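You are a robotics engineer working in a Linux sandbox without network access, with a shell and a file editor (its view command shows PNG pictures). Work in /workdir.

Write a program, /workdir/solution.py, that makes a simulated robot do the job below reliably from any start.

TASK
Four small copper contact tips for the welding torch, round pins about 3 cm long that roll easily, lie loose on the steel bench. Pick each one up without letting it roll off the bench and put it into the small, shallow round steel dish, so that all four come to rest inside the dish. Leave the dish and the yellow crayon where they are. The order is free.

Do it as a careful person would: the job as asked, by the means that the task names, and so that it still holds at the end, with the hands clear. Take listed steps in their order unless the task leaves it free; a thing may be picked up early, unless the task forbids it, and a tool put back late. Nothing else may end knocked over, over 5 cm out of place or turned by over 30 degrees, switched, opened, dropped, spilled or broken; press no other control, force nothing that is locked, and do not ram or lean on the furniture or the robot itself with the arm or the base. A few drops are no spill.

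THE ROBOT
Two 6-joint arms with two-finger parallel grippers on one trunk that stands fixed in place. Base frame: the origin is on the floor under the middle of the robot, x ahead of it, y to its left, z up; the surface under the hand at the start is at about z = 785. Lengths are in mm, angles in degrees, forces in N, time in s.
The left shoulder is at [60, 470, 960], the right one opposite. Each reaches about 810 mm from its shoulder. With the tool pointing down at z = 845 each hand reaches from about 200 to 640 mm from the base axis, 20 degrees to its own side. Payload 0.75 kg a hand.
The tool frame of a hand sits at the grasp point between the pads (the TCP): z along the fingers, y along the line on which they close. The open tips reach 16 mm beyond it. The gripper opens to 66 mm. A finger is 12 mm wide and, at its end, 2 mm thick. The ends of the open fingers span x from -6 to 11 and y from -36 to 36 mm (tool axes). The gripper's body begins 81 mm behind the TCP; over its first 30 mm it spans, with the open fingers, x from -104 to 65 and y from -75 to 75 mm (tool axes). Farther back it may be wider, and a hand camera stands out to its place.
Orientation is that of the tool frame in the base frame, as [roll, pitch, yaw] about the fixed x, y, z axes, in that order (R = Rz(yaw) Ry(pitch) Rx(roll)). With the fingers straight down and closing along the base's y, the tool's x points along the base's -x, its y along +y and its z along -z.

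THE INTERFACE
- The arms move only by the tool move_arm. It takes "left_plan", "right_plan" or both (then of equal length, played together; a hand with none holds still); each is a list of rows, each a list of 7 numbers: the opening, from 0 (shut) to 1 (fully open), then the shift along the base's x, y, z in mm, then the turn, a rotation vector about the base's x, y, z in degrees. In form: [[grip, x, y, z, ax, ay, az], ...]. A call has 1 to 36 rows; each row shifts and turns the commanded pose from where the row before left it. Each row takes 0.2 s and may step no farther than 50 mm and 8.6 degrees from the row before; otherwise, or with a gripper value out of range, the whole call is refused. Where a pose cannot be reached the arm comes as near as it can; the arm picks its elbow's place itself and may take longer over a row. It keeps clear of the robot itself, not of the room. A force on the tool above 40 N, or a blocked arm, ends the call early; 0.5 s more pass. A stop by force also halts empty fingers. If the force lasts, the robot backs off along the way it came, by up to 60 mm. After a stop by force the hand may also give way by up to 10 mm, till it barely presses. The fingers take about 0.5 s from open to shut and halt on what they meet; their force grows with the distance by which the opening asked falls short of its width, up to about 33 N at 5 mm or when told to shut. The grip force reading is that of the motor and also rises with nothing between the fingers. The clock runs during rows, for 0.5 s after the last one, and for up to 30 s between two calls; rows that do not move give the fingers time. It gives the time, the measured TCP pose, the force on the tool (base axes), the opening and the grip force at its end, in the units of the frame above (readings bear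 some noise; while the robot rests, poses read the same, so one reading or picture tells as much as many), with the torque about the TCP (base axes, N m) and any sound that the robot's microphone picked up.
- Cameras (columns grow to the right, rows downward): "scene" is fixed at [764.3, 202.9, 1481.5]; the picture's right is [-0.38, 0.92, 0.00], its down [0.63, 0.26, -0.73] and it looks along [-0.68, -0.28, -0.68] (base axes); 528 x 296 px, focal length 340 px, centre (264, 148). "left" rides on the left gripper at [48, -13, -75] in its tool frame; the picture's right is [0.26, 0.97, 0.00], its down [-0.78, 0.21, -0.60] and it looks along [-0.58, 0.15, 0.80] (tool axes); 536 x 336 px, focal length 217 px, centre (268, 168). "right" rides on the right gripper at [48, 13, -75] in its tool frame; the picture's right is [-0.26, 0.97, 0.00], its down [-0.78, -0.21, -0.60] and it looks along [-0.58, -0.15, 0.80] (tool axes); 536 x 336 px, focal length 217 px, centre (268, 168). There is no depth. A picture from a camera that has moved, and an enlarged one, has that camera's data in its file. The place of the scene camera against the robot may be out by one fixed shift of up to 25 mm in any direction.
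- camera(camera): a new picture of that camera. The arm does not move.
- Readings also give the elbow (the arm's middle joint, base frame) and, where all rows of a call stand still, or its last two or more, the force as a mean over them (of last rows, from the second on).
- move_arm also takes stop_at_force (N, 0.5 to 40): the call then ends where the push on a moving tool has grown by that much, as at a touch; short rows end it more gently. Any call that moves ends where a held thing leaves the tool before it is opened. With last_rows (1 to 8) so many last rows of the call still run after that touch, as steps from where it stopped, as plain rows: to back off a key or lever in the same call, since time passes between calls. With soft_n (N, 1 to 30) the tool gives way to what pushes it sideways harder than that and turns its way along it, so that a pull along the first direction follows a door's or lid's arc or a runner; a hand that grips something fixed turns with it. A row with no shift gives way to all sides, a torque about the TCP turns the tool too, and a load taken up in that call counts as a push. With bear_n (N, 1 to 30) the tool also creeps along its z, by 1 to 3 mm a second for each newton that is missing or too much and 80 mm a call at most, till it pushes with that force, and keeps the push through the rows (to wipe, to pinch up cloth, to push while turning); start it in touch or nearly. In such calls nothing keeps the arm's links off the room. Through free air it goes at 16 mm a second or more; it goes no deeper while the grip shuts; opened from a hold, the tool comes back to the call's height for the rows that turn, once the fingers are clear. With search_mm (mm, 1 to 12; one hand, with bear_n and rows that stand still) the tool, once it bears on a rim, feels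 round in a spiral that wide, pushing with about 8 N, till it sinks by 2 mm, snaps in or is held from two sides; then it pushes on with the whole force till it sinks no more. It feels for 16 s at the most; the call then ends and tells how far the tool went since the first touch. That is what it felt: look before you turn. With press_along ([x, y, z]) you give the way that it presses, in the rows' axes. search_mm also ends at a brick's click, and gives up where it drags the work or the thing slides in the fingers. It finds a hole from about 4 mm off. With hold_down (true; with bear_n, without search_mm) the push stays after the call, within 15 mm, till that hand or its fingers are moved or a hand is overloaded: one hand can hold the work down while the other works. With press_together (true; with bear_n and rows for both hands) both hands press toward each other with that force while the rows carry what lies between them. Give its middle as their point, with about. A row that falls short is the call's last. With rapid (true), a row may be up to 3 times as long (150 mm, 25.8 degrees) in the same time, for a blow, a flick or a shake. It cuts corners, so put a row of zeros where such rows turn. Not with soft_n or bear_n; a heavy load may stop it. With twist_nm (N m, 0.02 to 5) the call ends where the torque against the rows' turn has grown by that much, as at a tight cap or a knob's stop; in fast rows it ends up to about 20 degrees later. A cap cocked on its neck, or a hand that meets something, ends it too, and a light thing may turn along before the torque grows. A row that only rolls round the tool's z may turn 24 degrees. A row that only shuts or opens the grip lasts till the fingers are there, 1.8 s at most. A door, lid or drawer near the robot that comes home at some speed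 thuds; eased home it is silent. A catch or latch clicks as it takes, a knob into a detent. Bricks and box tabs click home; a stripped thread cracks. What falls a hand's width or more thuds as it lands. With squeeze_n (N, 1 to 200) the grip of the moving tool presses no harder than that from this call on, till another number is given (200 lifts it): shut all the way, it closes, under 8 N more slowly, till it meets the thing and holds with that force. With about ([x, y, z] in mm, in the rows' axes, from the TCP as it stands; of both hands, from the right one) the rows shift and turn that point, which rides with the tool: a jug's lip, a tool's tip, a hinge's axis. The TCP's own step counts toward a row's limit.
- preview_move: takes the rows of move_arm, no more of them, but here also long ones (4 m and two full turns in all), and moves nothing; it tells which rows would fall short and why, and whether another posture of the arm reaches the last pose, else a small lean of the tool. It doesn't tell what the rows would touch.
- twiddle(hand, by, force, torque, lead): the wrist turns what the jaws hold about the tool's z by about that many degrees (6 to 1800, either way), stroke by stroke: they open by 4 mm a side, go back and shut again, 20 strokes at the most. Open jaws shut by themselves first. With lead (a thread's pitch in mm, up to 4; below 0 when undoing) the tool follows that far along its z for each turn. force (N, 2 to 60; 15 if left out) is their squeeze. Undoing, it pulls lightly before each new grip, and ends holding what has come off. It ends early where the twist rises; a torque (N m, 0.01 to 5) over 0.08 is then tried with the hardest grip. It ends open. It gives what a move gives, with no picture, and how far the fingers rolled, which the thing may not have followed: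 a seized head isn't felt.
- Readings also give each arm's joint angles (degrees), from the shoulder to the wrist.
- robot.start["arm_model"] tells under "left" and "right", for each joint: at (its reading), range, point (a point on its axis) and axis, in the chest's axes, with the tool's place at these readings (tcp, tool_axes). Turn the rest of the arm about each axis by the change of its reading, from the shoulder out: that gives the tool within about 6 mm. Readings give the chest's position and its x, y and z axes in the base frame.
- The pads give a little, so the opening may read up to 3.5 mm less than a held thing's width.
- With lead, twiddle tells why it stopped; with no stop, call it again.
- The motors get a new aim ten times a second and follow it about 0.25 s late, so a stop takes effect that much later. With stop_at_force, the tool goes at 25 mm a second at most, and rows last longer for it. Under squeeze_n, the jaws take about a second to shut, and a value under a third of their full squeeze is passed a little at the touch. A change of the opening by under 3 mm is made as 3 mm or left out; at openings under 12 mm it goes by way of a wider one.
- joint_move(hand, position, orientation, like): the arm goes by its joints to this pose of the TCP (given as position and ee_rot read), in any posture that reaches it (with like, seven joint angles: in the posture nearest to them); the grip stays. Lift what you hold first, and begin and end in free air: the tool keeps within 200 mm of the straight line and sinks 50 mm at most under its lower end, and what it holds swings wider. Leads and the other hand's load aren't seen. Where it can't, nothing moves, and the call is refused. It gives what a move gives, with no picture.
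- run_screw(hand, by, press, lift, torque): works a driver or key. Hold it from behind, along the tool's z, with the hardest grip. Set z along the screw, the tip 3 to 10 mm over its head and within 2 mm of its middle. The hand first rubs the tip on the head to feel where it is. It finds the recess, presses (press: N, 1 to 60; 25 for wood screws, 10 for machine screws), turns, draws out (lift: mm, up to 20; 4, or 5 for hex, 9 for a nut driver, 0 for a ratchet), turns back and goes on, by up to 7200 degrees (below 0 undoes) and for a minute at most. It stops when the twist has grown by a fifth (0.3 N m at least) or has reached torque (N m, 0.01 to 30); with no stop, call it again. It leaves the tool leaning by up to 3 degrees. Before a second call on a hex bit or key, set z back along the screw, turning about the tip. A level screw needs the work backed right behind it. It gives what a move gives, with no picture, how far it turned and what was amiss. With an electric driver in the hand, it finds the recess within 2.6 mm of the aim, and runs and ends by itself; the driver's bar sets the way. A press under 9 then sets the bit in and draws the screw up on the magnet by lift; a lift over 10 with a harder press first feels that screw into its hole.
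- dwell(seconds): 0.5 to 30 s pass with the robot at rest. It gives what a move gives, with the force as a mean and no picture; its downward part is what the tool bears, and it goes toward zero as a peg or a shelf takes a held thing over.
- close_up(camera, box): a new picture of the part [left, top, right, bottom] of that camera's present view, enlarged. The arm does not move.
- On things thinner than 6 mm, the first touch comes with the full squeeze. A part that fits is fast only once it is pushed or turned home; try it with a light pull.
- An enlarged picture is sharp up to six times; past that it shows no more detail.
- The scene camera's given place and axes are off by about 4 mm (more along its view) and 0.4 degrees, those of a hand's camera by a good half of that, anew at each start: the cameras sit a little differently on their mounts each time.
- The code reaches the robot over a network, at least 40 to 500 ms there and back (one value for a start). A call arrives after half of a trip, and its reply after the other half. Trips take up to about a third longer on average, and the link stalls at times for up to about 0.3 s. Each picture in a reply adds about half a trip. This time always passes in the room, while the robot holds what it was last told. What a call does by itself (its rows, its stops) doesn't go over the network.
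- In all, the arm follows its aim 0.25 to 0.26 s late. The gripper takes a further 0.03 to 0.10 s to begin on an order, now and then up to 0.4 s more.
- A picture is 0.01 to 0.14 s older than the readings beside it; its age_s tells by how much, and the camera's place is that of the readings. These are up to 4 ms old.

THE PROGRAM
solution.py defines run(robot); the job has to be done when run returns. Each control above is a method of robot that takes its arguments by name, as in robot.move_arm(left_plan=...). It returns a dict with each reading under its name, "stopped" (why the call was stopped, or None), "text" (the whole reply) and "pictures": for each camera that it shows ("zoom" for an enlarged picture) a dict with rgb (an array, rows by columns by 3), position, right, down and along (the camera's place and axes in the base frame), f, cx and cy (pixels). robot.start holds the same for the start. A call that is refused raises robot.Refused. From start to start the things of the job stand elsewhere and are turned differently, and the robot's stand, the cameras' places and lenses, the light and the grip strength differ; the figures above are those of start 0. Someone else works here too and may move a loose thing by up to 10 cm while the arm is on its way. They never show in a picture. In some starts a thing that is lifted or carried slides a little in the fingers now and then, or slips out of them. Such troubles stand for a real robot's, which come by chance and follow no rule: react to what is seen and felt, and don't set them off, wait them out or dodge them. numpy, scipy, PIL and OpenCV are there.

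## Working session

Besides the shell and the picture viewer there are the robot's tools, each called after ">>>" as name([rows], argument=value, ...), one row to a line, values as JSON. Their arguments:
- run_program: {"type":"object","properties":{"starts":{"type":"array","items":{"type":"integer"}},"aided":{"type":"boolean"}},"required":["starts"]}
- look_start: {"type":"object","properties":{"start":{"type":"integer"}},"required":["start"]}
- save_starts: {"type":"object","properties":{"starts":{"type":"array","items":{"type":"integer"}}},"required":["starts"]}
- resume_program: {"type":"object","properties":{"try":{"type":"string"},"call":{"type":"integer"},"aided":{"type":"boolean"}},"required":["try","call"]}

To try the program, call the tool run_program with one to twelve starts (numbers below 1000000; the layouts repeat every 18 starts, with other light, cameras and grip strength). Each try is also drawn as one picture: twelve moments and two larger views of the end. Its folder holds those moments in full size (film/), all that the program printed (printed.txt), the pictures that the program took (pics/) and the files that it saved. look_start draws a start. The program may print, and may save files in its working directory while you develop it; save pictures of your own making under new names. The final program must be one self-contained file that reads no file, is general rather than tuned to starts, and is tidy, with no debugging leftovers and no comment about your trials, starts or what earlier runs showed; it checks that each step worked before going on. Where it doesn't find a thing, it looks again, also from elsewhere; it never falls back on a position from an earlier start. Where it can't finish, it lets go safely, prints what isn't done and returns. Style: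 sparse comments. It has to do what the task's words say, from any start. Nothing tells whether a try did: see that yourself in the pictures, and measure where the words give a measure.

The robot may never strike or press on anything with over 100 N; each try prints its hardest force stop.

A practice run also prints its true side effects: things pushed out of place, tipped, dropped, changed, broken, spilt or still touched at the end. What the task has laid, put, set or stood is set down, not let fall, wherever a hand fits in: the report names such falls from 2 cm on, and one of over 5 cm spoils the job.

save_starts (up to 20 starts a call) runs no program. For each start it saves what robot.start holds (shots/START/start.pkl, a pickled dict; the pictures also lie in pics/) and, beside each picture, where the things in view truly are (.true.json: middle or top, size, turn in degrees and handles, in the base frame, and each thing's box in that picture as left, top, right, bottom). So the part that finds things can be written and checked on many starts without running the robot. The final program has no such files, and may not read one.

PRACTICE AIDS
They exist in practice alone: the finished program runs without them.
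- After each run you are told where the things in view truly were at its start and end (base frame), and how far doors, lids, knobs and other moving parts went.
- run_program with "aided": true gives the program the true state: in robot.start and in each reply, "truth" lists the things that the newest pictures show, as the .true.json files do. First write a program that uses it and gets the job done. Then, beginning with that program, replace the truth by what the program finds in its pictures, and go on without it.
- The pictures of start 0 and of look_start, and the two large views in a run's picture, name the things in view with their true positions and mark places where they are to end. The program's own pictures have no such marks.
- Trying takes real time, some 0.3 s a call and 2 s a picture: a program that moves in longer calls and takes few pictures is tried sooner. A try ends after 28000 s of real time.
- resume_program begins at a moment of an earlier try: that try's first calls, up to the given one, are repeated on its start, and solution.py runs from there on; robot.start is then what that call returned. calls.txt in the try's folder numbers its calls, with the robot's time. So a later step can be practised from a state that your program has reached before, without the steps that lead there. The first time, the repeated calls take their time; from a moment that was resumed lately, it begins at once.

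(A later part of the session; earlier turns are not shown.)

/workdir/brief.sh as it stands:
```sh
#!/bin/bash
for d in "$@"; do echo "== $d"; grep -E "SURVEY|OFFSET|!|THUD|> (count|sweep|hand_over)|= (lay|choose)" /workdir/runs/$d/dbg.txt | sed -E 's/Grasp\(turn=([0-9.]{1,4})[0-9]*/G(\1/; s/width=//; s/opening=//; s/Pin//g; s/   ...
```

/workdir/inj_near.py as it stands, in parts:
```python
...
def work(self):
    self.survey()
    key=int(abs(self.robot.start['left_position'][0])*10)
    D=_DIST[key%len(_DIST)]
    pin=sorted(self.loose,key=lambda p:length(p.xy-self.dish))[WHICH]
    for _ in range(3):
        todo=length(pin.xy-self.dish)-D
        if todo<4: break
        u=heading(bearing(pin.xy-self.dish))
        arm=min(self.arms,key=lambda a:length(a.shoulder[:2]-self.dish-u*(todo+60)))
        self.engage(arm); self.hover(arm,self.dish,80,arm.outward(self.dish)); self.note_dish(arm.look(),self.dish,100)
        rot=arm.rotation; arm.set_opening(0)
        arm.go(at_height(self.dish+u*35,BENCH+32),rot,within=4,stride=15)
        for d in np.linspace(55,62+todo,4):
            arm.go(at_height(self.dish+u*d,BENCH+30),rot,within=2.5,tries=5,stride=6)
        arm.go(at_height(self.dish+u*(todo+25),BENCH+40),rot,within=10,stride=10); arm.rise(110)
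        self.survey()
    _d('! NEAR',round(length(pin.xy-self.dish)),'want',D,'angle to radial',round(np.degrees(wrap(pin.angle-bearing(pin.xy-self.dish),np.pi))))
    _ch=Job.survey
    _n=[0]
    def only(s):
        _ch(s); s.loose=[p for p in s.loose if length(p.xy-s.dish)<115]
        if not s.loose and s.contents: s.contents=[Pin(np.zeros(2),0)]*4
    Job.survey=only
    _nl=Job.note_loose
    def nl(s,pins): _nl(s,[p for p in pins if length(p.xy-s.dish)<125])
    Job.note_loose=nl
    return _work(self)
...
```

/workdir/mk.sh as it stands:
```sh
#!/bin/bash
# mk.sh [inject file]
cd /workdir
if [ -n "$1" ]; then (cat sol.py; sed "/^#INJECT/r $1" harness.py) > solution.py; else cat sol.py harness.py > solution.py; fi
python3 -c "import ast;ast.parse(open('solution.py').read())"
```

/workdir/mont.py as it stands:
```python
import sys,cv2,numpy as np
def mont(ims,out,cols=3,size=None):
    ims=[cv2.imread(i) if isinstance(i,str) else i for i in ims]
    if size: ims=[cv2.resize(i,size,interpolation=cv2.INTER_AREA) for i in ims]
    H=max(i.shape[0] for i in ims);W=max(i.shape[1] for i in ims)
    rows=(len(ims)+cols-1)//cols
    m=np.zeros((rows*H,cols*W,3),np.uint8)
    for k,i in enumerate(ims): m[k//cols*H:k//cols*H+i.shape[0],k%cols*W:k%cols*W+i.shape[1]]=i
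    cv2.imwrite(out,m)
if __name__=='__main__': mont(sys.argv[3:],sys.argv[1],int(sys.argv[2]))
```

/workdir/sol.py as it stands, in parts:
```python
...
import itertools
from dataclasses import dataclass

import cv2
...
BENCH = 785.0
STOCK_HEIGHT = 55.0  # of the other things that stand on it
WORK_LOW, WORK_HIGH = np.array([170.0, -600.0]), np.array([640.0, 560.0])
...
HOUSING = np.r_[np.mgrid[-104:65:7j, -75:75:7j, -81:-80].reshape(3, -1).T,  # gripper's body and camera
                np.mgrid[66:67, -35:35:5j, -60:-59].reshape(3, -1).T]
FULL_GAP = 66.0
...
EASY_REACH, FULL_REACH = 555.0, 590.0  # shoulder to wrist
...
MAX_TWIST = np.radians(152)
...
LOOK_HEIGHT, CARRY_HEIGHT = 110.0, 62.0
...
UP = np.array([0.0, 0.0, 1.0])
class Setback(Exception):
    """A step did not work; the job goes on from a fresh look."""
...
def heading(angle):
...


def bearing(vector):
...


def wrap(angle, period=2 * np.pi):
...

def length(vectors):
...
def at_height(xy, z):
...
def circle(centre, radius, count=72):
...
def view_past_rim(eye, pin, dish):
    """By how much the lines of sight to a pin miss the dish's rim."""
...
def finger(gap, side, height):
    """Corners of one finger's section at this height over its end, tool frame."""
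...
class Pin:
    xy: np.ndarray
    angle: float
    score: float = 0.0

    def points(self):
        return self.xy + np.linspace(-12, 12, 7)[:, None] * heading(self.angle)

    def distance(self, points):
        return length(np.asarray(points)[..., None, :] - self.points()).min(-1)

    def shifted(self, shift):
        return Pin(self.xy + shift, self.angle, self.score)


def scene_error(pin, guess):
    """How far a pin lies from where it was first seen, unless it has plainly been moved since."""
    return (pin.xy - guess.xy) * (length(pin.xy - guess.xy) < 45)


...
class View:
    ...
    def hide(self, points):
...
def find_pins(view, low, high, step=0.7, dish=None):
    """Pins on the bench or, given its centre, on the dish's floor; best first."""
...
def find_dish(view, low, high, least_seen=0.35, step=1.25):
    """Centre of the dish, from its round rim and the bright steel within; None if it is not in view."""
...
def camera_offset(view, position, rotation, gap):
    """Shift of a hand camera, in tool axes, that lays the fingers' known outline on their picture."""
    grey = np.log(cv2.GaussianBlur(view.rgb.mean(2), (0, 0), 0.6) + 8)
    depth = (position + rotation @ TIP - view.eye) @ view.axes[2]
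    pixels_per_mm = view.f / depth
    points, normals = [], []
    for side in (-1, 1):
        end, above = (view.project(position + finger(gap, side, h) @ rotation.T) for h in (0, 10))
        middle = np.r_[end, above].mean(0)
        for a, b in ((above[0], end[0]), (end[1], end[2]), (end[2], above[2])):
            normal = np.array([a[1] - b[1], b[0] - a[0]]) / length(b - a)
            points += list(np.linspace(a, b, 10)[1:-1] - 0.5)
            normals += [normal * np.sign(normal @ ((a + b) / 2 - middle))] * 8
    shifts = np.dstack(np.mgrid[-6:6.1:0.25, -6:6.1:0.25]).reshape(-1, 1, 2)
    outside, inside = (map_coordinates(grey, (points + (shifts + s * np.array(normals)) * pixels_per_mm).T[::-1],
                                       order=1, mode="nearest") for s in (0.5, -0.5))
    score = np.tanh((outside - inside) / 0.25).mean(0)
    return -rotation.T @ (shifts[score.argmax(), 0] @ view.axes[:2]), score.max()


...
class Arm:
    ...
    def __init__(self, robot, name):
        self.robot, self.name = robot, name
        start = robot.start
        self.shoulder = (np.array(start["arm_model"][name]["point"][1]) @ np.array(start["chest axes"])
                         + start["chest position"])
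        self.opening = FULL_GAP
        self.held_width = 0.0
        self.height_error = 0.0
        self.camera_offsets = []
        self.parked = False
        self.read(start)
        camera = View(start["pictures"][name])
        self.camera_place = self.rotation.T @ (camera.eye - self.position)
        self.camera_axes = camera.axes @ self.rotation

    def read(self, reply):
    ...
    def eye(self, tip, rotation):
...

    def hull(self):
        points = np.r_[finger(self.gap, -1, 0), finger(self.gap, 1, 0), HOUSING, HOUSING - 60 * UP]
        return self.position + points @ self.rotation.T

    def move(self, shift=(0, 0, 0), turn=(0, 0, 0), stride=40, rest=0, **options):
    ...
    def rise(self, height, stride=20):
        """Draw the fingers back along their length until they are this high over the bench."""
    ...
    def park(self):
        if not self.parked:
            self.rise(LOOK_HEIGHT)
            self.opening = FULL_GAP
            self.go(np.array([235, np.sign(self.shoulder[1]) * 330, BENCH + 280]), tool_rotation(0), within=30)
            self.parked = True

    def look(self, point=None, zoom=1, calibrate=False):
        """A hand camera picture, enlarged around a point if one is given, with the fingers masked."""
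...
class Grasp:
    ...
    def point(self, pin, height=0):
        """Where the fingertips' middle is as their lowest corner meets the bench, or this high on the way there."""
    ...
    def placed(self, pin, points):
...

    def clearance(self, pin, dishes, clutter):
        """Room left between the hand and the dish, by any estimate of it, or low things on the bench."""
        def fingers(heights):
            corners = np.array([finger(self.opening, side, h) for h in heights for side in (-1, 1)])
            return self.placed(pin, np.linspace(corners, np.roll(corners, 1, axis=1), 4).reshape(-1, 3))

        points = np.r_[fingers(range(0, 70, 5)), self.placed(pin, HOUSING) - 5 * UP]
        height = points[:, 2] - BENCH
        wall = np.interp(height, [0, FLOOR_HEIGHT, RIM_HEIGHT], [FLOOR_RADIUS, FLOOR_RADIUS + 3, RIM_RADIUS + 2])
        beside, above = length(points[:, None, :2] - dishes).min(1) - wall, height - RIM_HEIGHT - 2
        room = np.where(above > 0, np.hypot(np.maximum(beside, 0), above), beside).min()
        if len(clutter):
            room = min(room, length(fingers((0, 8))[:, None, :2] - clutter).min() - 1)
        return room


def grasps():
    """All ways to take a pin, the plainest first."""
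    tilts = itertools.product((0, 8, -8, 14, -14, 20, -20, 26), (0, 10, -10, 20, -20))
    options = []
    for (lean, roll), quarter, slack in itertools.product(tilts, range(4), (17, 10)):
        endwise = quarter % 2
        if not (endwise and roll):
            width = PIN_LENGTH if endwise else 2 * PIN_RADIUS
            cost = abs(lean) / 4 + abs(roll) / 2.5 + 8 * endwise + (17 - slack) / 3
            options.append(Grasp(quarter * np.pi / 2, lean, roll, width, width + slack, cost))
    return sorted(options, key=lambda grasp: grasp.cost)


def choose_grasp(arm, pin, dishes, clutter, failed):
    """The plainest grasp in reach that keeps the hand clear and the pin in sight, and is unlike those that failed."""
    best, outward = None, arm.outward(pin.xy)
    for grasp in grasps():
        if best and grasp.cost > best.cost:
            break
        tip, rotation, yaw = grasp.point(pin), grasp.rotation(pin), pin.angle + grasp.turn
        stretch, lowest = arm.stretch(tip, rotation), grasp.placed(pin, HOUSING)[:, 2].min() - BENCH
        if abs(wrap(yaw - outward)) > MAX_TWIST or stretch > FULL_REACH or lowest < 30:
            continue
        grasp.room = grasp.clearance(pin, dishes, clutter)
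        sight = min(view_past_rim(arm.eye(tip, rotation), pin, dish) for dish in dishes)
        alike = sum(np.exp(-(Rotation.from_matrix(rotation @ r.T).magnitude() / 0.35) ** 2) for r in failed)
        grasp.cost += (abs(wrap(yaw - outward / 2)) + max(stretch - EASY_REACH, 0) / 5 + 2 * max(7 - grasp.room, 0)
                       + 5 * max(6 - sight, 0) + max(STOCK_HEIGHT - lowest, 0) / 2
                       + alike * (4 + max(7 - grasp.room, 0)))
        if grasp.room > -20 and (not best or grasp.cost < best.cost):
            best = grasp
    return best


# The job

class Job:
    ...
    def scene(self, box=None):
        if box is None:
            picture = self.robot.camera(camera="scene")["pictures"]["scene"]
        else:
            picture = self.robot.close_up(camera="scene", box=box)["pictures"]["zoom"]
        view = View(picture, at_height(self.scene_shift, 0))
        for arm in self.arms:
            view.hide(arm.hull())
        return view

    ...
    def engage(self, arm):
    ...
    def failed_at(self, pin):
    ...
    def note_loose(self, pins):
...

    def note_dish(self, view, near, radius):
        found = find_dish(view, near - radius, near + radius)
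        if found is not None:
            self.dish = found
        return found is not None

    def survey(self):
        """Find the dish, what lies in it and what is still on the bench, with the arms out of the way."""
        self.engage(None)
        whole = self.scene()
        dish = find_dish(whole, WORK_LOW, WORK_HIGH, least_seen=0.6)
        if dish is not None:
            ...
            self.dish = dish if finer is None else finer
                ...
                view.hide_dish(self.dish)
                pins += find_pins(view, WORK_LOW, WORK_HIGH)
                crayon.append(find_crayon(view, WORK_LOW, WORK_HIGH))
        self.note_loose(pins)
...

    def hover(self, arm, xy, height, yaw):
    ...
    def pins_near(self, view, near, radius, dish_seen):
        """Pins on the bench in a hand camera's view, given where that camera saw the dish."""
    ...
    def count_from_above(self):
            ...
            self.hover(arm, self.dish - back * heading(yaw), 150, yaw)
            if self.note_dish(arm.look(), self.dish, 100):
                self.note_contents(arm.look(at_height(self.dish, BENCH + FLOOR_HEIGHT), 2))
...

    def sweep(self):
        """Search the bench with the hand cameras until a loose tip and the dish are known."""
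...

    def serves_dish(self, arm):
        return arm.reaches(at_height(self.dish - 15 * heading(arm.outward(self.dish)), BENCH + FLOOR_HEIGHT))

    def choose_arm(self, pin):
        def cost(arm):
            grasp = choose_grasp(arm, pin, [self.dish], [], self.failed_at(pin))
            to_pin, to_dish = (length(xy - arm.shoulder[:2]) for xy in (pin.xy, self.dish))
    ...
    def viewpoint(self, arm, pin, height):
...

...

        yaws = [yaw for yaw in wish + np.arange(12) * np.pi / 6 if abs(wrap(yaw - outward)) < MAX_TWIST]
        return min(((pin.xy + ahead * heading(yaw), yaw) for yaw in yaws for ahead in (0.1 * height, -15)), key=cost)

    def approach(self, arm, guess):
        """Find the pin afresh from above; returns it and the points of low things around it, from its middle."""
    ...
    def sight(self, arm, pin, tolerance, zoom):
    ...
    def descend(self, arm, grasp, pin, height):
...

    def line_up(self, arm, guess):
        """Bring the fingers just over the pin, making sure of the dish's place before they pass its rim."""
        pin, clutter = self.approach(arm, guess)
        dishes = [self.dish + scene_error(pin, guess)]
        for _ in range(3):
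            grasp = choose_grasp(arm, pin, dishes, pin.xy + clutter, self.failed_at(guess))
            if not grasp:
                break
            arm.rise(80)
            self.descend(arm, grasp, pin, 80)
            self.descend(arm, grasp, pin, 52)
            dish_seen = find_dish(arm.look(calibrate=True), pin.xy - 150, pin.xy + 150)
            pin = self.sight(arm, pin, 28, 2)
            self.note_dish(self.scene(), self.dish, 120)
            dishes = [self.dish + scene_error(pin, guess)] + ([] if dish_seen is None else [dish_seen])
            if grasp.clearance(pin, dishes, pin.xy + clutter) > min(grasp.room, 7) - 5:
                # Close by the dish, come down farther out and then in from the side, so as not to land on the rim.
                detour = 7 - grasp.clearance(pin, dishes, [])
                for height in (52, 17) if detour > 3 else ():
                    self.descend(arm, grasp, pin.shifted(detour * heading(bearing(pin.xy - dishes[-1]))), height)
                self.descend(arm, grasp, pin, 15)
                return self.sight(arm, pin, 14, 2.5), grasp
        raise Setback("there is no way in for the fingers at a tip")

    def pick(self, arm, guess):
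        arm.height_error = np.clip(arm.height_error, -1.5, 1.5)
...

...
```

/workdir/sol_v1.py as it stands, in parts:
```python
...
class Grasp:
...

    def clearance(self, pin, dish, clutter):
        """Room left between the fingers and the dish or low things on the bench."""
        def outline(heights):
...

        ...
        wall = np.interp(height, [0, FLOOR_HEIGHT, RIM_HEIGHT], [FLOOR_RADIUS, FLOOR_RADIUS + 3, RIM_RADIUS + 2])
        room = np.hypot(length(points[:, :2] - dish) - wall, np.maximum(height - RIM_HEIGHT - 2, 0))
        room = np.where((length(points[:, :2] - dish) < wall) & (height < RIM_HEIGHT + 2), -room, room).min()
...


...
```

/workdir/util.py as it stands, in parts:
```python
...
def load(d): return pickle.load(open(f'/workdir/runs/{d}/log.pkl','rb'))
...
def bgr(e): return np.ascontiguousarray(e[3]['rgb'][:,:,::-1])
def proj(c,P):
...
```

View /tmp/m.png

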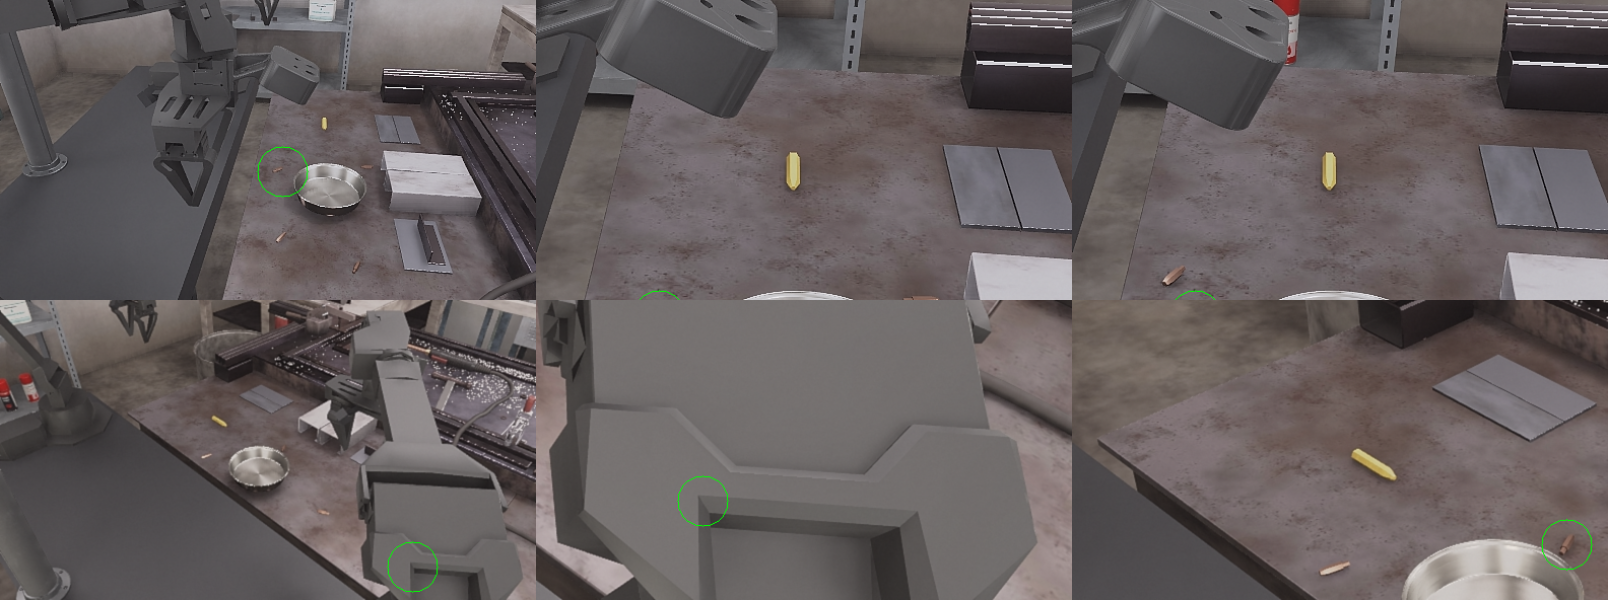

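```bash
cd /workdir && awk '/! NEAR/{f=1} f' runs/011_start30/dbg.txt | grep -v -E "park|'scene', 'box'|find_pins \[\]|camera_offset" | sed -n 1,75p | cut -c1-175
```

```text
 ! NEAR 80 want 80 angle to radial -75
 > survey
  pic 47 {'camera': 'scene'}
  = find_dish [410.  -79.7]
  = find_dish [410.  -79.7]
  = find_pins [Pin([ 422.8 -244.3] 47 s0.79),Pin([ 484.7 -108.5] 83 s0.74)]
  = find_pins [Pin([395.7  88.8] 261 s0.76),Pin([406.9 219.1] 87 s0.72)]
  = find_pins [Pin([ 484.7 -108.5] 83 s0.74)]
  = find_pins [Pin([407.1 222. ] 88 s0.59)]
  SURVEY [410.  -79.7] loose [Pin([ 484.7 -108.5] 83 s0.74)] in []
 > transfer
  > pick
   > line_up
    > approach
     r 111.6 19 [ 237.3  202.4 -192.5] -> [476.0, -129.6, 911.3] [-176.5, -0.1, -37.7] F -2.7 g 66.0  
     pic 62 {'camera': 'right'}
     = find_dish [413.5 -94.8]
     pic 63 {'camera': 'right', 'box': [122, 3, 390, 171]}
     = find_pins [Pin([ 483.5 -114.9] 85 s0.74)]
     = approach [Pin([ 483.5 -114.9] 85 s0.74),[]]
    = choose_grasp G(q0 l14 r20 o17 room-5)
    r 115.5 10 [ 38.2 -12.8 -26.5] -> [516.9, -139.8, 885.7] [159.9, 12.4, -99.7] F -0.9 g 16.8  
    r 116.7 3 [-10.    8.  -28.7] -> [505.3, -133.7, 850.0] [158.6, 12.6, -101.1] F 1.9 g 16.8  
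    pic 64 {'camera': 'right'}
    = find_dish [ 422.2 -117.2]
    > sight
     pic 65 {'camera': 'right', 'box': [133, 21, 401, 189]}
     = find_pins [Pin([ 479.1 -117.1] 86 s0.71)]
     = sight Pin([ 479.1 -117.1] 86 s0.71)
     OFFSET [12.7 24.6] h 48.8 herr 0.0
    pic 66 {'camera': 'scene'}
    = find_dish [416.2 -78.4]
    = choose_grasp G(q3 l-14 r0 o45 room-18)
    r 119.3 3 [10.9 -9.2 41.1] -> [517.6, -138.9, 890.8] [159.0, 13.2, -100.8] F -2.9 g 16.8  
    r 122.0 13 [-12.   19.8 -10. ] -> [508.5, -125.1, 892.8] [173.5, -10.6, -165.1] F 2.2 g 45.0  
    r 122.8 4 [ -2.9   6.  -12. ] -> [501.3, -128.1, 864.1] [175.6, -14.8, -168.7] F -4.7 g 45.0  
    r 123.5 3 [ 4.3  9.  16.7] -> [505.4, -124.7, 886.1] [175.7, -12.2, -172.3] F -0.8 g 45.0  
    r 124.7 3 [ -6.8   6.2 -33.3] -> [494.4, -120.3, 854.5] [-179.4, -14.2, 175.7] F 0.4 g 45.0  
    pic 67 {'camera': 'right'}
    = find_dish [411.7 -82.1]
    > sight
     pic 68 {'camera': 'right', 'box': [135, 22, 403, 190]}
     = find_pins [Pin([ 483.2 -108.6] 86 s0.55)]
     = sight Pin([ 483.2 -108.6] 86 s0.55)
     OFFSET [-5.3 11.4] h 55.2 herr 0.0
    pic 69 {'camera': 'scene'}
    r 126.6 3 [21.6  5.8 -2.1] -> [499.3, -117.1, 856.7] [-179.9, -13.5, 175.9] F 1.6 g 45.0  
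    r 127.4 2 [17.2  2.1 -3.9] -> [500.4, -116.8, 858.5] [179.9, -13.1, 176.0] F 2.7 g 45.0  
    r 128.2 2 [16.1  1.8 -5.7] -> [499.2, -117.8, 854.4] [-179.7, -13.7, 176.1] F 2.3 g 45.0  
    r 129.3 5 [  8.6   3.4 -36.6] -> [496.9, -120.7, 810.6] [-178.3, -15.8, 175.6] F -6.6 g 45.0  
    r 130.1 3 [10.9  6.3  7.2] -> [503.8, -116.7, 824.2] [-180.0, -13.6, 176.0] F -2.7 g 45.0  
    r 130.9 2 [ 4.   2.3 -6.4] -> [503.1, -117.1, 820.0] [-179.7, -14.0, 175.9] F -3.8 g 45.0  
    r 132.1 3 [-9.6  7.8 -4.2] -> [490.2, -113.4, 808.2] [-179.3, -14.7, 176.2] F -6.1 g 45.0  
    r 133.2 2 [3.3 4.1 7.6] -> [496.4, -107.8, 819.3] [179.3, -13.5, 176.6] F -4.0 g 45.0  
    > sight
     pic 70 {'camera': 'right', 'box': [152, 51, 367, 185]}
     ! sight Setback('a tip is not seen under the fingers')
    ! line_up Setback('a tip is not seen under the fingers')
   ! pick Setback('a tip is not seen under the fingers')
  > recover
   r 134.2 5 [22.1 -2.2 95.1] -> [499.9, -105.1, 843.3] [178.4, -12.5, 177.0] F -2.6 g 45.0  
   r 135.0 4 [16.2 -1.6 72. ] -> [501.5, -104.7, 859.0] [177.7, -11.6, 177.1] F 2.1 g 45.0  
   r 135.8 4 [12.4 -1.2 61.1] -> [501.5, -106.1, 865.8] [177.7, -11.6, 177.1] F 2.3 g 45.0  
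   r 136.6 3 [10.7 -1.1 54.5] -> [497.4, -111.0, 856.7] [179.2, -13.4, 176.8] F -1.2 g 45.0  
  = transfer False
 > survey
   r 137.3 4 [12.6 -1.5 59.9] -> [498.0, -111.6, 857.2] [179.1, -13.4, 176.8] F -5.7 g 45.0  
   r 138.1 3 [12.5 -1.5 54.9] -> [497.8, -112.9, 858.5] [179.2, -13.5, 176.7] F -6.6 g 45.0  
   r 138.9 3 [12.1 -1.4 52.6] -> [498.0, -113.1, 863.8] [179.1, -13.3, 176.9] F -5.9 g 45.0  
   r 139.6 3 [10.9 -1.3 48.1] -> [497.7, -113.7, 864.1] [179.2, -13.5, 176.9] F -7.3 g 45.0  
   r 142.8 12 [-259.2 -216.3  216.9] -> [244.4, -325.0, 1106.9] [178.4, 1.8, 179.9] F 5.9 g 66.0  
  pic 71 {'camera': 'scene'}
  = find_dish [410.  -79.7]
  = find_dish [410.  -79.7]
  = find_pins [Pin([ 422.8 -244.3] 47 s0.79),Pin([ 484.7 -108.5] 83 s0.73)]
```

```bash
cd /workdir && python3 - <<'E'
import cv2,numpy as np
from util import *
import sol
P=[e for e in load('011_start30') if e[0]=='pic']
ims=[]
for k,c in ((62,(413.5,-94.8)),(64,(422.2,-117.2)),(67,(411.7,-82.1)),(66,(416.2,-78.4)),(68,None),(70,None)):
    e=P[k]; im=bgr(e).copy()
    if c:
        for u in proj(e[3],sol.at_height(sol.circle(c,73),826)):
            if abs(u).max()<2000: cv2.circle(im,tuple(int(v) for v in u),1,(0,255,0),-1)
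    ims.append(cv2.resize(im,(536,336)))
mont(ims,'/tmp/m.png',3)
E
cat fam.py
```

```text
import numpy as np, itertools, sys
from sol import *
rng=np.random.default_rng(0)
def rot(yaw,lean,roll): return Rotation.from_euler("yxz",[-np.radians(lean),np.radians(roll),yaw]).as_matrix()@np.diag([-1.,1,-1])
def fpts(op):
    c=np.array([finger(op,s,h) for h in range(0,70,5) for s in (-1,1)])
    return np.linspace(c,np.roll(c,1,axis=1),4).reshape(-1,3)-TIP
G=[]
for q,mis,lean,roll in itertools.product(range(4),(0,-20,20,-40,40),(0,8,-8,14,-14,20,-20,26,-26,32),(0,-10,10,-20,20,-28,28)):
    if q%2 and (mis or abs(roll)>10): continue
    op=38 if q%2 else 17.2+24*abs(np.sin(np.radians(mis)))
    R=rot(q*np.pi/2+np.radians(mis),lean,roll)
    F=fpts(op)@R.T; lift=-F[:,2].min(); F[:,2]+=lift
    H=(HOUSING-TIP)@R.T+[0,0,lift]
    cam=(np.array([48,0,-75])-TIP)@R.T+[0,0,lift]
    G.append((q,mis,lean,roll,R,F,H,cam))
print(len(G))
res=[]
for n in range(250):
    dish=rng.uniform([300,-130],[450,110]); D=rng.uniform(72,95); b=rng.uniform(-np.pi,np.pi); pin=dish+D*heading(b); ang=rng.uniform(0,np.pi)
    if not 250<pin[0]<505: continue
    P=Pin(pin,ang).points()
    if length(P-dish).min()<64: continue
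    Z=Rotation.from_euler('z',ang).as_matrix(); out=[]
    for q,mis,lean,roll,R,F,H,cam in G:
        ok=False
        for sy in (470,-470):
            sh=np.array([60,sy,960]); st=length(np.r_[pin,785]-216*(Z@R)[:,2]-sh)
            tw=abs(wrap(ang+q*np.pi/2+np.radians(mis)-bearing(pin-sh[:2])))
            ok|= st<580 and tw<np.radians(155)
        if not ok: continue
        pts=np.r_[F,H-[0,0,5]]@Z.T; h=pts[:,2]
        wall=np.interp(h,[0,13.5,41],[59,62,75]); be=length(pts[:,:2]+pin-dish)-wall; ab=h-43
        room=np.where(ab>0,np.hypot(np.maximum(be,0),ab),be).min()
        c=Z@cam; vis=length(P+(pin+c[:2]-P)*38/(c[2]-3.6)-dish).min()-4-74
        out.append((q,mis,lean,roll,room,vis,H[:,2].min()))
    res.append((D,np.array(out).reshape(-1,7)))
def rep(name,f):
    r=np.array([(D,max(o[f(o)&(o[:,5]>2),4],default=-50)) for D,o in res])
    print(f'{name:42s}',*[np.percentile(r[(r[:,0]>=a)&(r[:,0]<a+8),1],[5,25,50]).round(0) for a in (72,80,88)])
for low in (52,40,28):
    rep(f'lean only low>{low}',lambda o:(o[:,1]==0)&(o[:,3]==0)&(o[:,6]>low))
    rep(f'lean+mis low>{low}',lambda o:(o[:,3]==0)&(o[:,6]>low))
    rep(f'lean+roll20 low>{low}',lambda o:(o[:,1]==0)&(abs(o[:,3])<=20)&(o[:,6]>low))
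    rep(f'lean+roll28 low>{low}',lambda o:(o[:,1]==0)&(o[:,6]>low))
    rep(f'across only lean+roll28 low>{low}',lambda o:(o[:,1]==0)&(o[:,6]>low)&(o[:,0]%2==0))
    rep(f'all low>{low}',lambda o:(o[:,6]>low))
```

View /tmp/m.png

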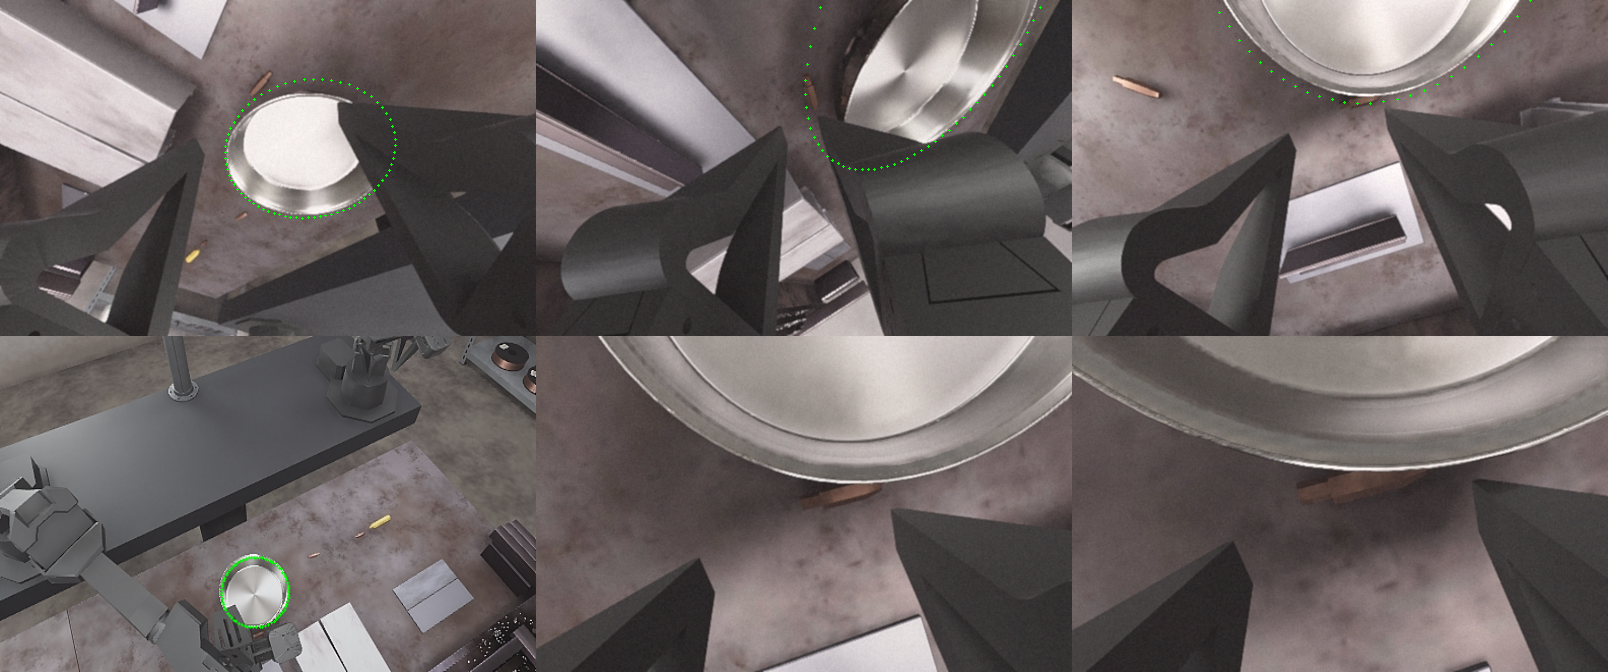

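```bash
cd /workdir && cat > stat_dish.py <<'E'
import re,glob,sys,numpy as np
num=r'\[\s*(-?[\d.]+)\s+(-?[\d.]+)\s*\]'
for f in sorted(glob.glob(sys.argv[1]+'/dbg.txt')):
    L=open(f).read().split('\n'); out=[]
    for i,l in enumerate(L):
        if 'SURVEY' in l and '[' in l:
            m=re.search(num,l); dish=np.array(m.groups(),float); loose=[np.array(x,float) for x in re.findall(r'Pin\('+num,l.split(' in ')[0])]; base=dish
        if '= choose_grasp' in l:
            blk=L[i:i+22]; hand=None; scene=None; pin=None; st=0
            for b in blk:
                if "pic" in b and "'scene'" in b: st=2
                elif 'find_dish' in b:
                    v=np.array(re.search(num,b).groups(),float)
                    if st==2: scene=v; break
                    hand=v
                elif '= sight' in b and pin is None: pin=np.array(re.search(num,b).groups(),float)
                elif st==2: break
            if pin is None or not loose: continue
            g=min(loose,key=lambda p:np.linalg.norm(p-pin))
            out.append(f"D{np.linalg.norm(g-dish):.0f}:h{'-' if hand is None else round(np.linalg.norm(hand-pin-dish+g))},s{'-' if scene is None else round(np.linalg.norm(scene-pin-dish+g))}")
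    print(f.split('/')[1],*out)
E
python3 stat_dish.py 'runs/012*'; python3 stat_dish.py 'runs/011*'
```

```text
012_start101 D273:h-,s15 D177:h-,s2 D184:h15,s7 D190:h383,s7
012_start102 D173:h8,s20 D300:h-,s4 D204:h-,s7 D168:h-,s9
012_start103 D197:h-,s8 D160:h8,s1 D160:h223,s15 D151:h-,s2
012_start104 D202:h-,s- D173:h-,s2 D166:h-,s8 D192:h-,s8
012_start105 D246:h-,s18 D287:h-,s7 D155:h-,s5 D218:h-,s5
012_start106 D321:h-,s21 D160:h-,s10 D135:h-,s13 D296:h-,s3
012_start107 D190:h6,s20 D163:h-,s7 D131:h-,s2
012_start108 D167:h-,s9 D219:h-,s2 D168:h-,s16 D267:h-,s5
012_start109 D252:h26,s17 D170:h-,s- D345:h-,s7 D168:h-,s5
012_start110 D289:h-,s14 D285:h-,s5 D309:h-,s4 D164:h-,s11
012_start111 D145:h-,s- D132:h10,s9 D142:h-,s9 D288:h-,s7
012_start112 D141:h-,s23 D194:h-,s2 D294:h-,s3 D159:h-,s4
011_start21 D102:h2,s16
011_start25 D82:h11,s11 D82:h-,s11
011_start28
011_start30 D80:h34,s15 D80:h4,s- D80:h30,s13 D80:h-,s11 D85:h33,s12 D85:h24,s- D78:h27,s13 D78:h0,s9 D75:h25,s13
```

```bash
cd /workdir && python3 - <<'E'
s=open('sol.py').read()
def rep(a,b,n=1):
    global s
    assert s.count(a)==n,(a,s.count(a))
    s=s.replace(a,b)
rep("from dataclasses import dataclass\n","from dataclasses import dataclass, replace\n")
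rep("""    score: float = 0.0

    def points""","""    score: float = 0.0
    from_scene: bool = False

    def points""")
rep("        return Pin(self.xy + shift, self.angle, self.score)\n","        return replace(self, xy=self.xy + shift)\n")
rep('''    """How far a pin lies from where it was first seen, unless it has plainly been moved since."""
    return (pin.xy - guess.xy) * (length(pin.xy - guess.xy) < 45)''',
'''    """How far a pin lies from where the scene camera saw it, unless it has plainly been moved since."""
    return (pin.xy - guess.xy) * (guess.from_scene and length(pin.xy - guess.xy) < 45)''')
rep('''    def hull(self):
        points = np.r_[finger(self.gap, -1, 0), finger(self.gap, 1, 0), HOUSING, HOUSING - 60 * UP]
        return self.position + points @ self.rotation.T
''','''    def hide_hand(self, view, body):
        fingers = [np.r_[finger(self.gap, side, 0), finger(self.gap, side, 72)] for side in (-1, 1)]
        for part in fingers + [np.r_[HOUSING, HOUSING - 60 * UP, *(f[4:] for f in fingers)]] * body:
            view.hide(self.position + part @ self.rotation.T)
'''.replace("np.r_[HOUSING, HOUSING - 60 * UP, *(f[4:] for f in fingers)]","np.r_[HOUSING, HOUSING - 60 * UP, fingers[0][4:], fingers[1][4:]]"))
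rep('''        for side in (-1, 1):
            view.hide(self.position + np.r_[finger(self.gap, side, 0), finger(self.gap, side, 72)] @ self.rotation.T)
''','''        self.hide_hand(view, body=False)
''')
rep("            view.hide(arm.hull())\n","            arm.hide_hand(view, body=True)\n")
# single dish estimate
rep('''    def clearance(self, pin, dishes, clutter):
        """Room left between the hand and the dish, by any estimate of it, or low things on the bench."""''',
'''    def clearance(self, pin, dish, clutter):
        """Room left between the hand and the dish or low things on the bench."""''')
rep("length(points[:, None, :2] - dishes).min(1) - wall","length(points[:, :2] - dish) - wall")
rep("(0, 8, -8, 14, -14, 20, -20, 26)","(0, 8, -8, 14, -14, 20, -20, 26, 33)")
a=s.index("def choose_grasp("); b=s.index("# The job")
s=s[:a]+'''def wanted_room(failed):
    return 7 + 4 * len(failed)


def choose_grasp(arm, pin, dish, clutter, failed):
    """The plainest grasp in reach that keeps the hand clear and the pin in sight, and is unlike those that failed."""
    best, outward = None, arm.outward(pin.xy)
    for grasp in grasps():
        if best and grasp.cost > best.cost:
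            break
        tip, rotation, yaw = grasp.point(pin), grasp.rotation(pin), pin.angle + grasp.turn
        stretch = max(arm.stretch(tip, rotation), arm.stretch(grasp.point(pin, 52), rotation) - 5)
        lowest = grasp.placed(pin, HOUSING)[:, 2].min() - BENCH
        if abs(wrap(yaw - outward)) > MAX_TWIST or stretch > FULL_REACH or lowest < 28:
            continue
        grasp.room = grasp.clearance(pin, dish, clutter)
        cramped = max(wanted_room(failed) - grasp.room, 0)
        hidden = max(6 - view_past_rim(arm.eye(tip, rotation), pin, dish), 0)
        alike = sum(np.exp(-(Rotation.from_matrix(rotation @ r.T).magnitude() / 0.35) ** 2) for r in failed)
        grasp.cost += (abs(wrap(yaw - outward / 2)) + max(stretch - EASY_REACH, 0) / 5 + 2 * cramped + 5 * hidden
                       + max(STOCK_HEIGHT - lowest, 0) / 3 + alike * (4 + cramped / 2))
        if grasp.room > -28 and (not best or grasp.cost < best.cost):
            best = grasp
    return best


'''+s[b:]
rep("choose_grasp(arm, pin, [self.dish], [], self.failed_at(pin))","choose_grasp(arm, pin, self.dish, [], self.failed_at(pin))")
rep("pins += find_pins(view, WORK_LOW, WORK_HIGH)\n","pins += [replace(pin, from_scene=True) for pin in find_pins(view, WORK_LOW, WORK_HIGH)]\n")
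a=s.index("    def sweep(self):"); b=s.index("    def serves_dish")
s=s[:a]+'''    def search_stations(self):
        """Arm, place, height, yaw and points to look at: all over the bench, then under the dish's leaning wall."""
        route = [(x, 100) for x in (250, 335, 420, 505)] + [(x, 360) for x in (520, 430, 340, 250)]
        for arm, (x, y) in itertools.product(self.arms, route):
            spot = np.array([x, y * arm.side])
            yield arm, spot, 210, 0, [spot + [10, -90], spot + [10, 90]]
        if self.dish is not None:
            for arm, angle in itertools.product(self.arms[::-1], np.radians([155, 110, 65, 20])):
                away = heading(angle * arm.side)
                yield arm, self.dish + 105 * away, LOOK_HEIGHT, bearing(-away), [self.dish + 70 * away]

    def sweep(self):
        """Search with the hand cameras until a loose tip and the dish are known."""
        for arm, spot, height, yaw, points in self.search_stations():
            self.engage(arm)
            self.hover(arm, spot, height, yaw)
            dish = find_dish(arm.look(), spot - 200, spot + 200)
            if self.dish is None:
                self.dish = dish
            views = [arm.look(at_height(point, BENCH), 2) for point in points]
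            self.note_loose([pin for view in views for pin in self.pins_near(view, spot, 200, dish)])
            if self.loose and self.dish is not None:
                return

'''+s[b:]
rep("        self.opening = FULL_GAP\n        self.held_width","        self.side = np.sign(self.shoulder[1])\n        self.opening = FULL_GAP\n        self.held_width")
rep("np.array([235, np.sign(self.shoulder[1]) * 330, BENCH + 280])","np.array([235, 330 * self.side, BENCH + 280])")
rep("for ahead in (0.1 * height, -15)), key=cost)","for ahead in (0.1 * height, -15, -40)),\n                   key=cost)")
a=s.index("    def line_up("); b=s.index("    def pick(")
s=s[:a]+'''    def line_up(self, arm, guess):
        """Bring the fingers just over the pin, making sure of the dish's place before they pass its rim."""
        pin, clutter = self.approach(arm, guess)
        failed = self.failed_at(guess)
        for _ in range(3):
            grasp = choose_grasp(arm, pin, self.dish + scene_error(pin, guess), pin.xy + clutter, failed)
            if not grasp:
                break
            arm.rise(80)
            self.descend(arm, grasp, pin, 80)
            self.descend(arm, grasp, pin, 52)
            arm.look(calibrate=True)
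            pin = self.sight(arm, pin, 28, 2)
            self.note_dish(self.scene(), self.dish, 120, beyond=8)
            dish = self.dish + scene_error(pin, guess)
            if grasp.clearance(pin, dish, pin.xy + clutter) > min(grasp.room, wanted_room(failed)) - 5:
                # Close by the dish, come down farther out and then in from the side, so as not to land on the rim.
                detour = min(wanted_room(failed) - grasp.clearance(pin, dish, []), 35)
                for height in (52, 17) if detour > 3 else ():
                    self.descend(arm, grasp, pin.shifted(detour * heading(bearing(pin.xy - dish))), height)
                self.descend(arm, grasp, pin, 15)
                return self.sight(arm, pin, 14, 2.5), grasp
        raise Setback("there is no way in for the fingers at a tip")

'''+s[b:]
rep('''    def note_dish(self, view, near, radius):
        found = find_dish(view, near - radius, near + radius)
        if found is not None:
            self.dish = found''','''    def note_dish(self, view, radius, beyond=0):
        found = find_dish(view, self.dish - radius, self.dish + radius)
        if found is not None and length(found - self.dish) >= beyond:
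            self.dish = found''')
s=s.replace("note_dish(self.scene(), self.dish, ","note_dish(self.scene(), ").replace("note_dish(arm.look(), self.dish, ","note_dish(arm.look(), ")
open('sol.py','w').write(s)
t=open('inj_near.py').read().replace("self.note_dish(arm.look(),self.dish,100)","self.note_dish(arm.look(),100)")
open('inj_near.py','w').write(t)
E
cat > fam2.py <<'E'
import numpy as np,pickle,time,types,collections
from sol import *
st=pickle.load(open('shots/0/start.pkl','rb')); rb=types.SimpleNamespace(start=st); job=Job(rb)
rng=np.random.default_rng(1); res=[]; t=time.time()
while len(res)<150:
    dish=rng.uniform([300,-110],[450,90]); D=rng.uniform(65,92); b=rng.uniform(-np.pi,np.pi); pin=Pin(dish+D*heading(b),rng.uniform(0,np.pi))
    if not 245<pin.xy[0]<505 or length(pin.points()-dish).min()<63: continue
    job.dish=dish; arm=job.choose_arm(pin); g=choose_grasp(arm,pin,dish,[],[])
    res.append((D,abs(np.degrees(b)),g.room if g else -50,view_past_rim(arm.eye(g.point(pin),g.rotation(pin)),pin,dish) if g else -50,(round(g.turn/1.57)%2,g.lean,abs(g.roll)) if g else None))
print((time.time()-t)/150)
r=np.array([x[:4] for x in res])
for a in (65,74,83):
    for name,m in (('far',r[:,1]<45),('other',r[:,1]>=45)):
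        k=m&(r[:,0]>=a)&(r[:,0]<a+9); print(a,name,k.sum(),'room',np.percentile(r[k,2],[0,25,50,75]).round(),'sight',np.percentile(r[k,3],[0,25,50]).round())
print(collections.Counter(x[4] for x in res).most_common())
E
python3 fam2.py
```

```text
0.19797736008961994
65 far 5 room [-23. -16. -11.  -5.] sight [14. 23. 50.]
65 other 19 room [-16. -13.  -9.  -4.] sight [16. 32. 54.]
74 far 16 room [-13.  -9.  -7.  -1.] sight [ 7. 25. 40.]
74 other 50 room [-12.  -4.   0.   4.] sight [ 7. 51. 60.]
83 far 10 room [-8. -2.  3.  7.] sight [-16.   9.  22.]
83 other 50 room [-6. -0.  6.  8.] sight [ 5.  9. 28.]
[((1, 33, 0), 29), ((0, 33, 0), 23), ((0, 14, 20), 22), ((0, -8, 20), 12), ((0, 26, 20), 10), ((0, 33, 10), 10), ((1, -20, 0), 6), ((0, 20, 20), 5), ((0, -20, 10), 5), ((0, -20, 0), 4), ((0, 26, 0), 4), ((0, -20, 20), 3), ((0, -14, 10), 3), ((0, 8, 20), 3), ((1, 14, 0), 3), ((1, 26, 0), 2), ((0, 20, 10), 2), ((0, 0, 20), 1), ((1, 20, 0), 1), ((0, 26, 10), 1), ((0, 20, 0), 1)]
```

```bash
cd /workdir && sed 's/DISTS/[68,72,76,80]/; s/WHICH/0/' inj_near.py > /tmp/inj.py && ./mk.sh /tmp/inj.py && cat > near.sh <<'E'
#!/bin/bash
for d in /workdir/runs/$1*; do ./brief.sh $(basename $d) | awk '/^==/{print} /! NEAR/{f=1} f' | grep -v -E "! (line_up|pick|deliver) Setback\('(a tip is not seen|there is no|the fingers met)" | cut -c1-300; done
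E
chmod +x near.sh
```

```text
(no output)
```

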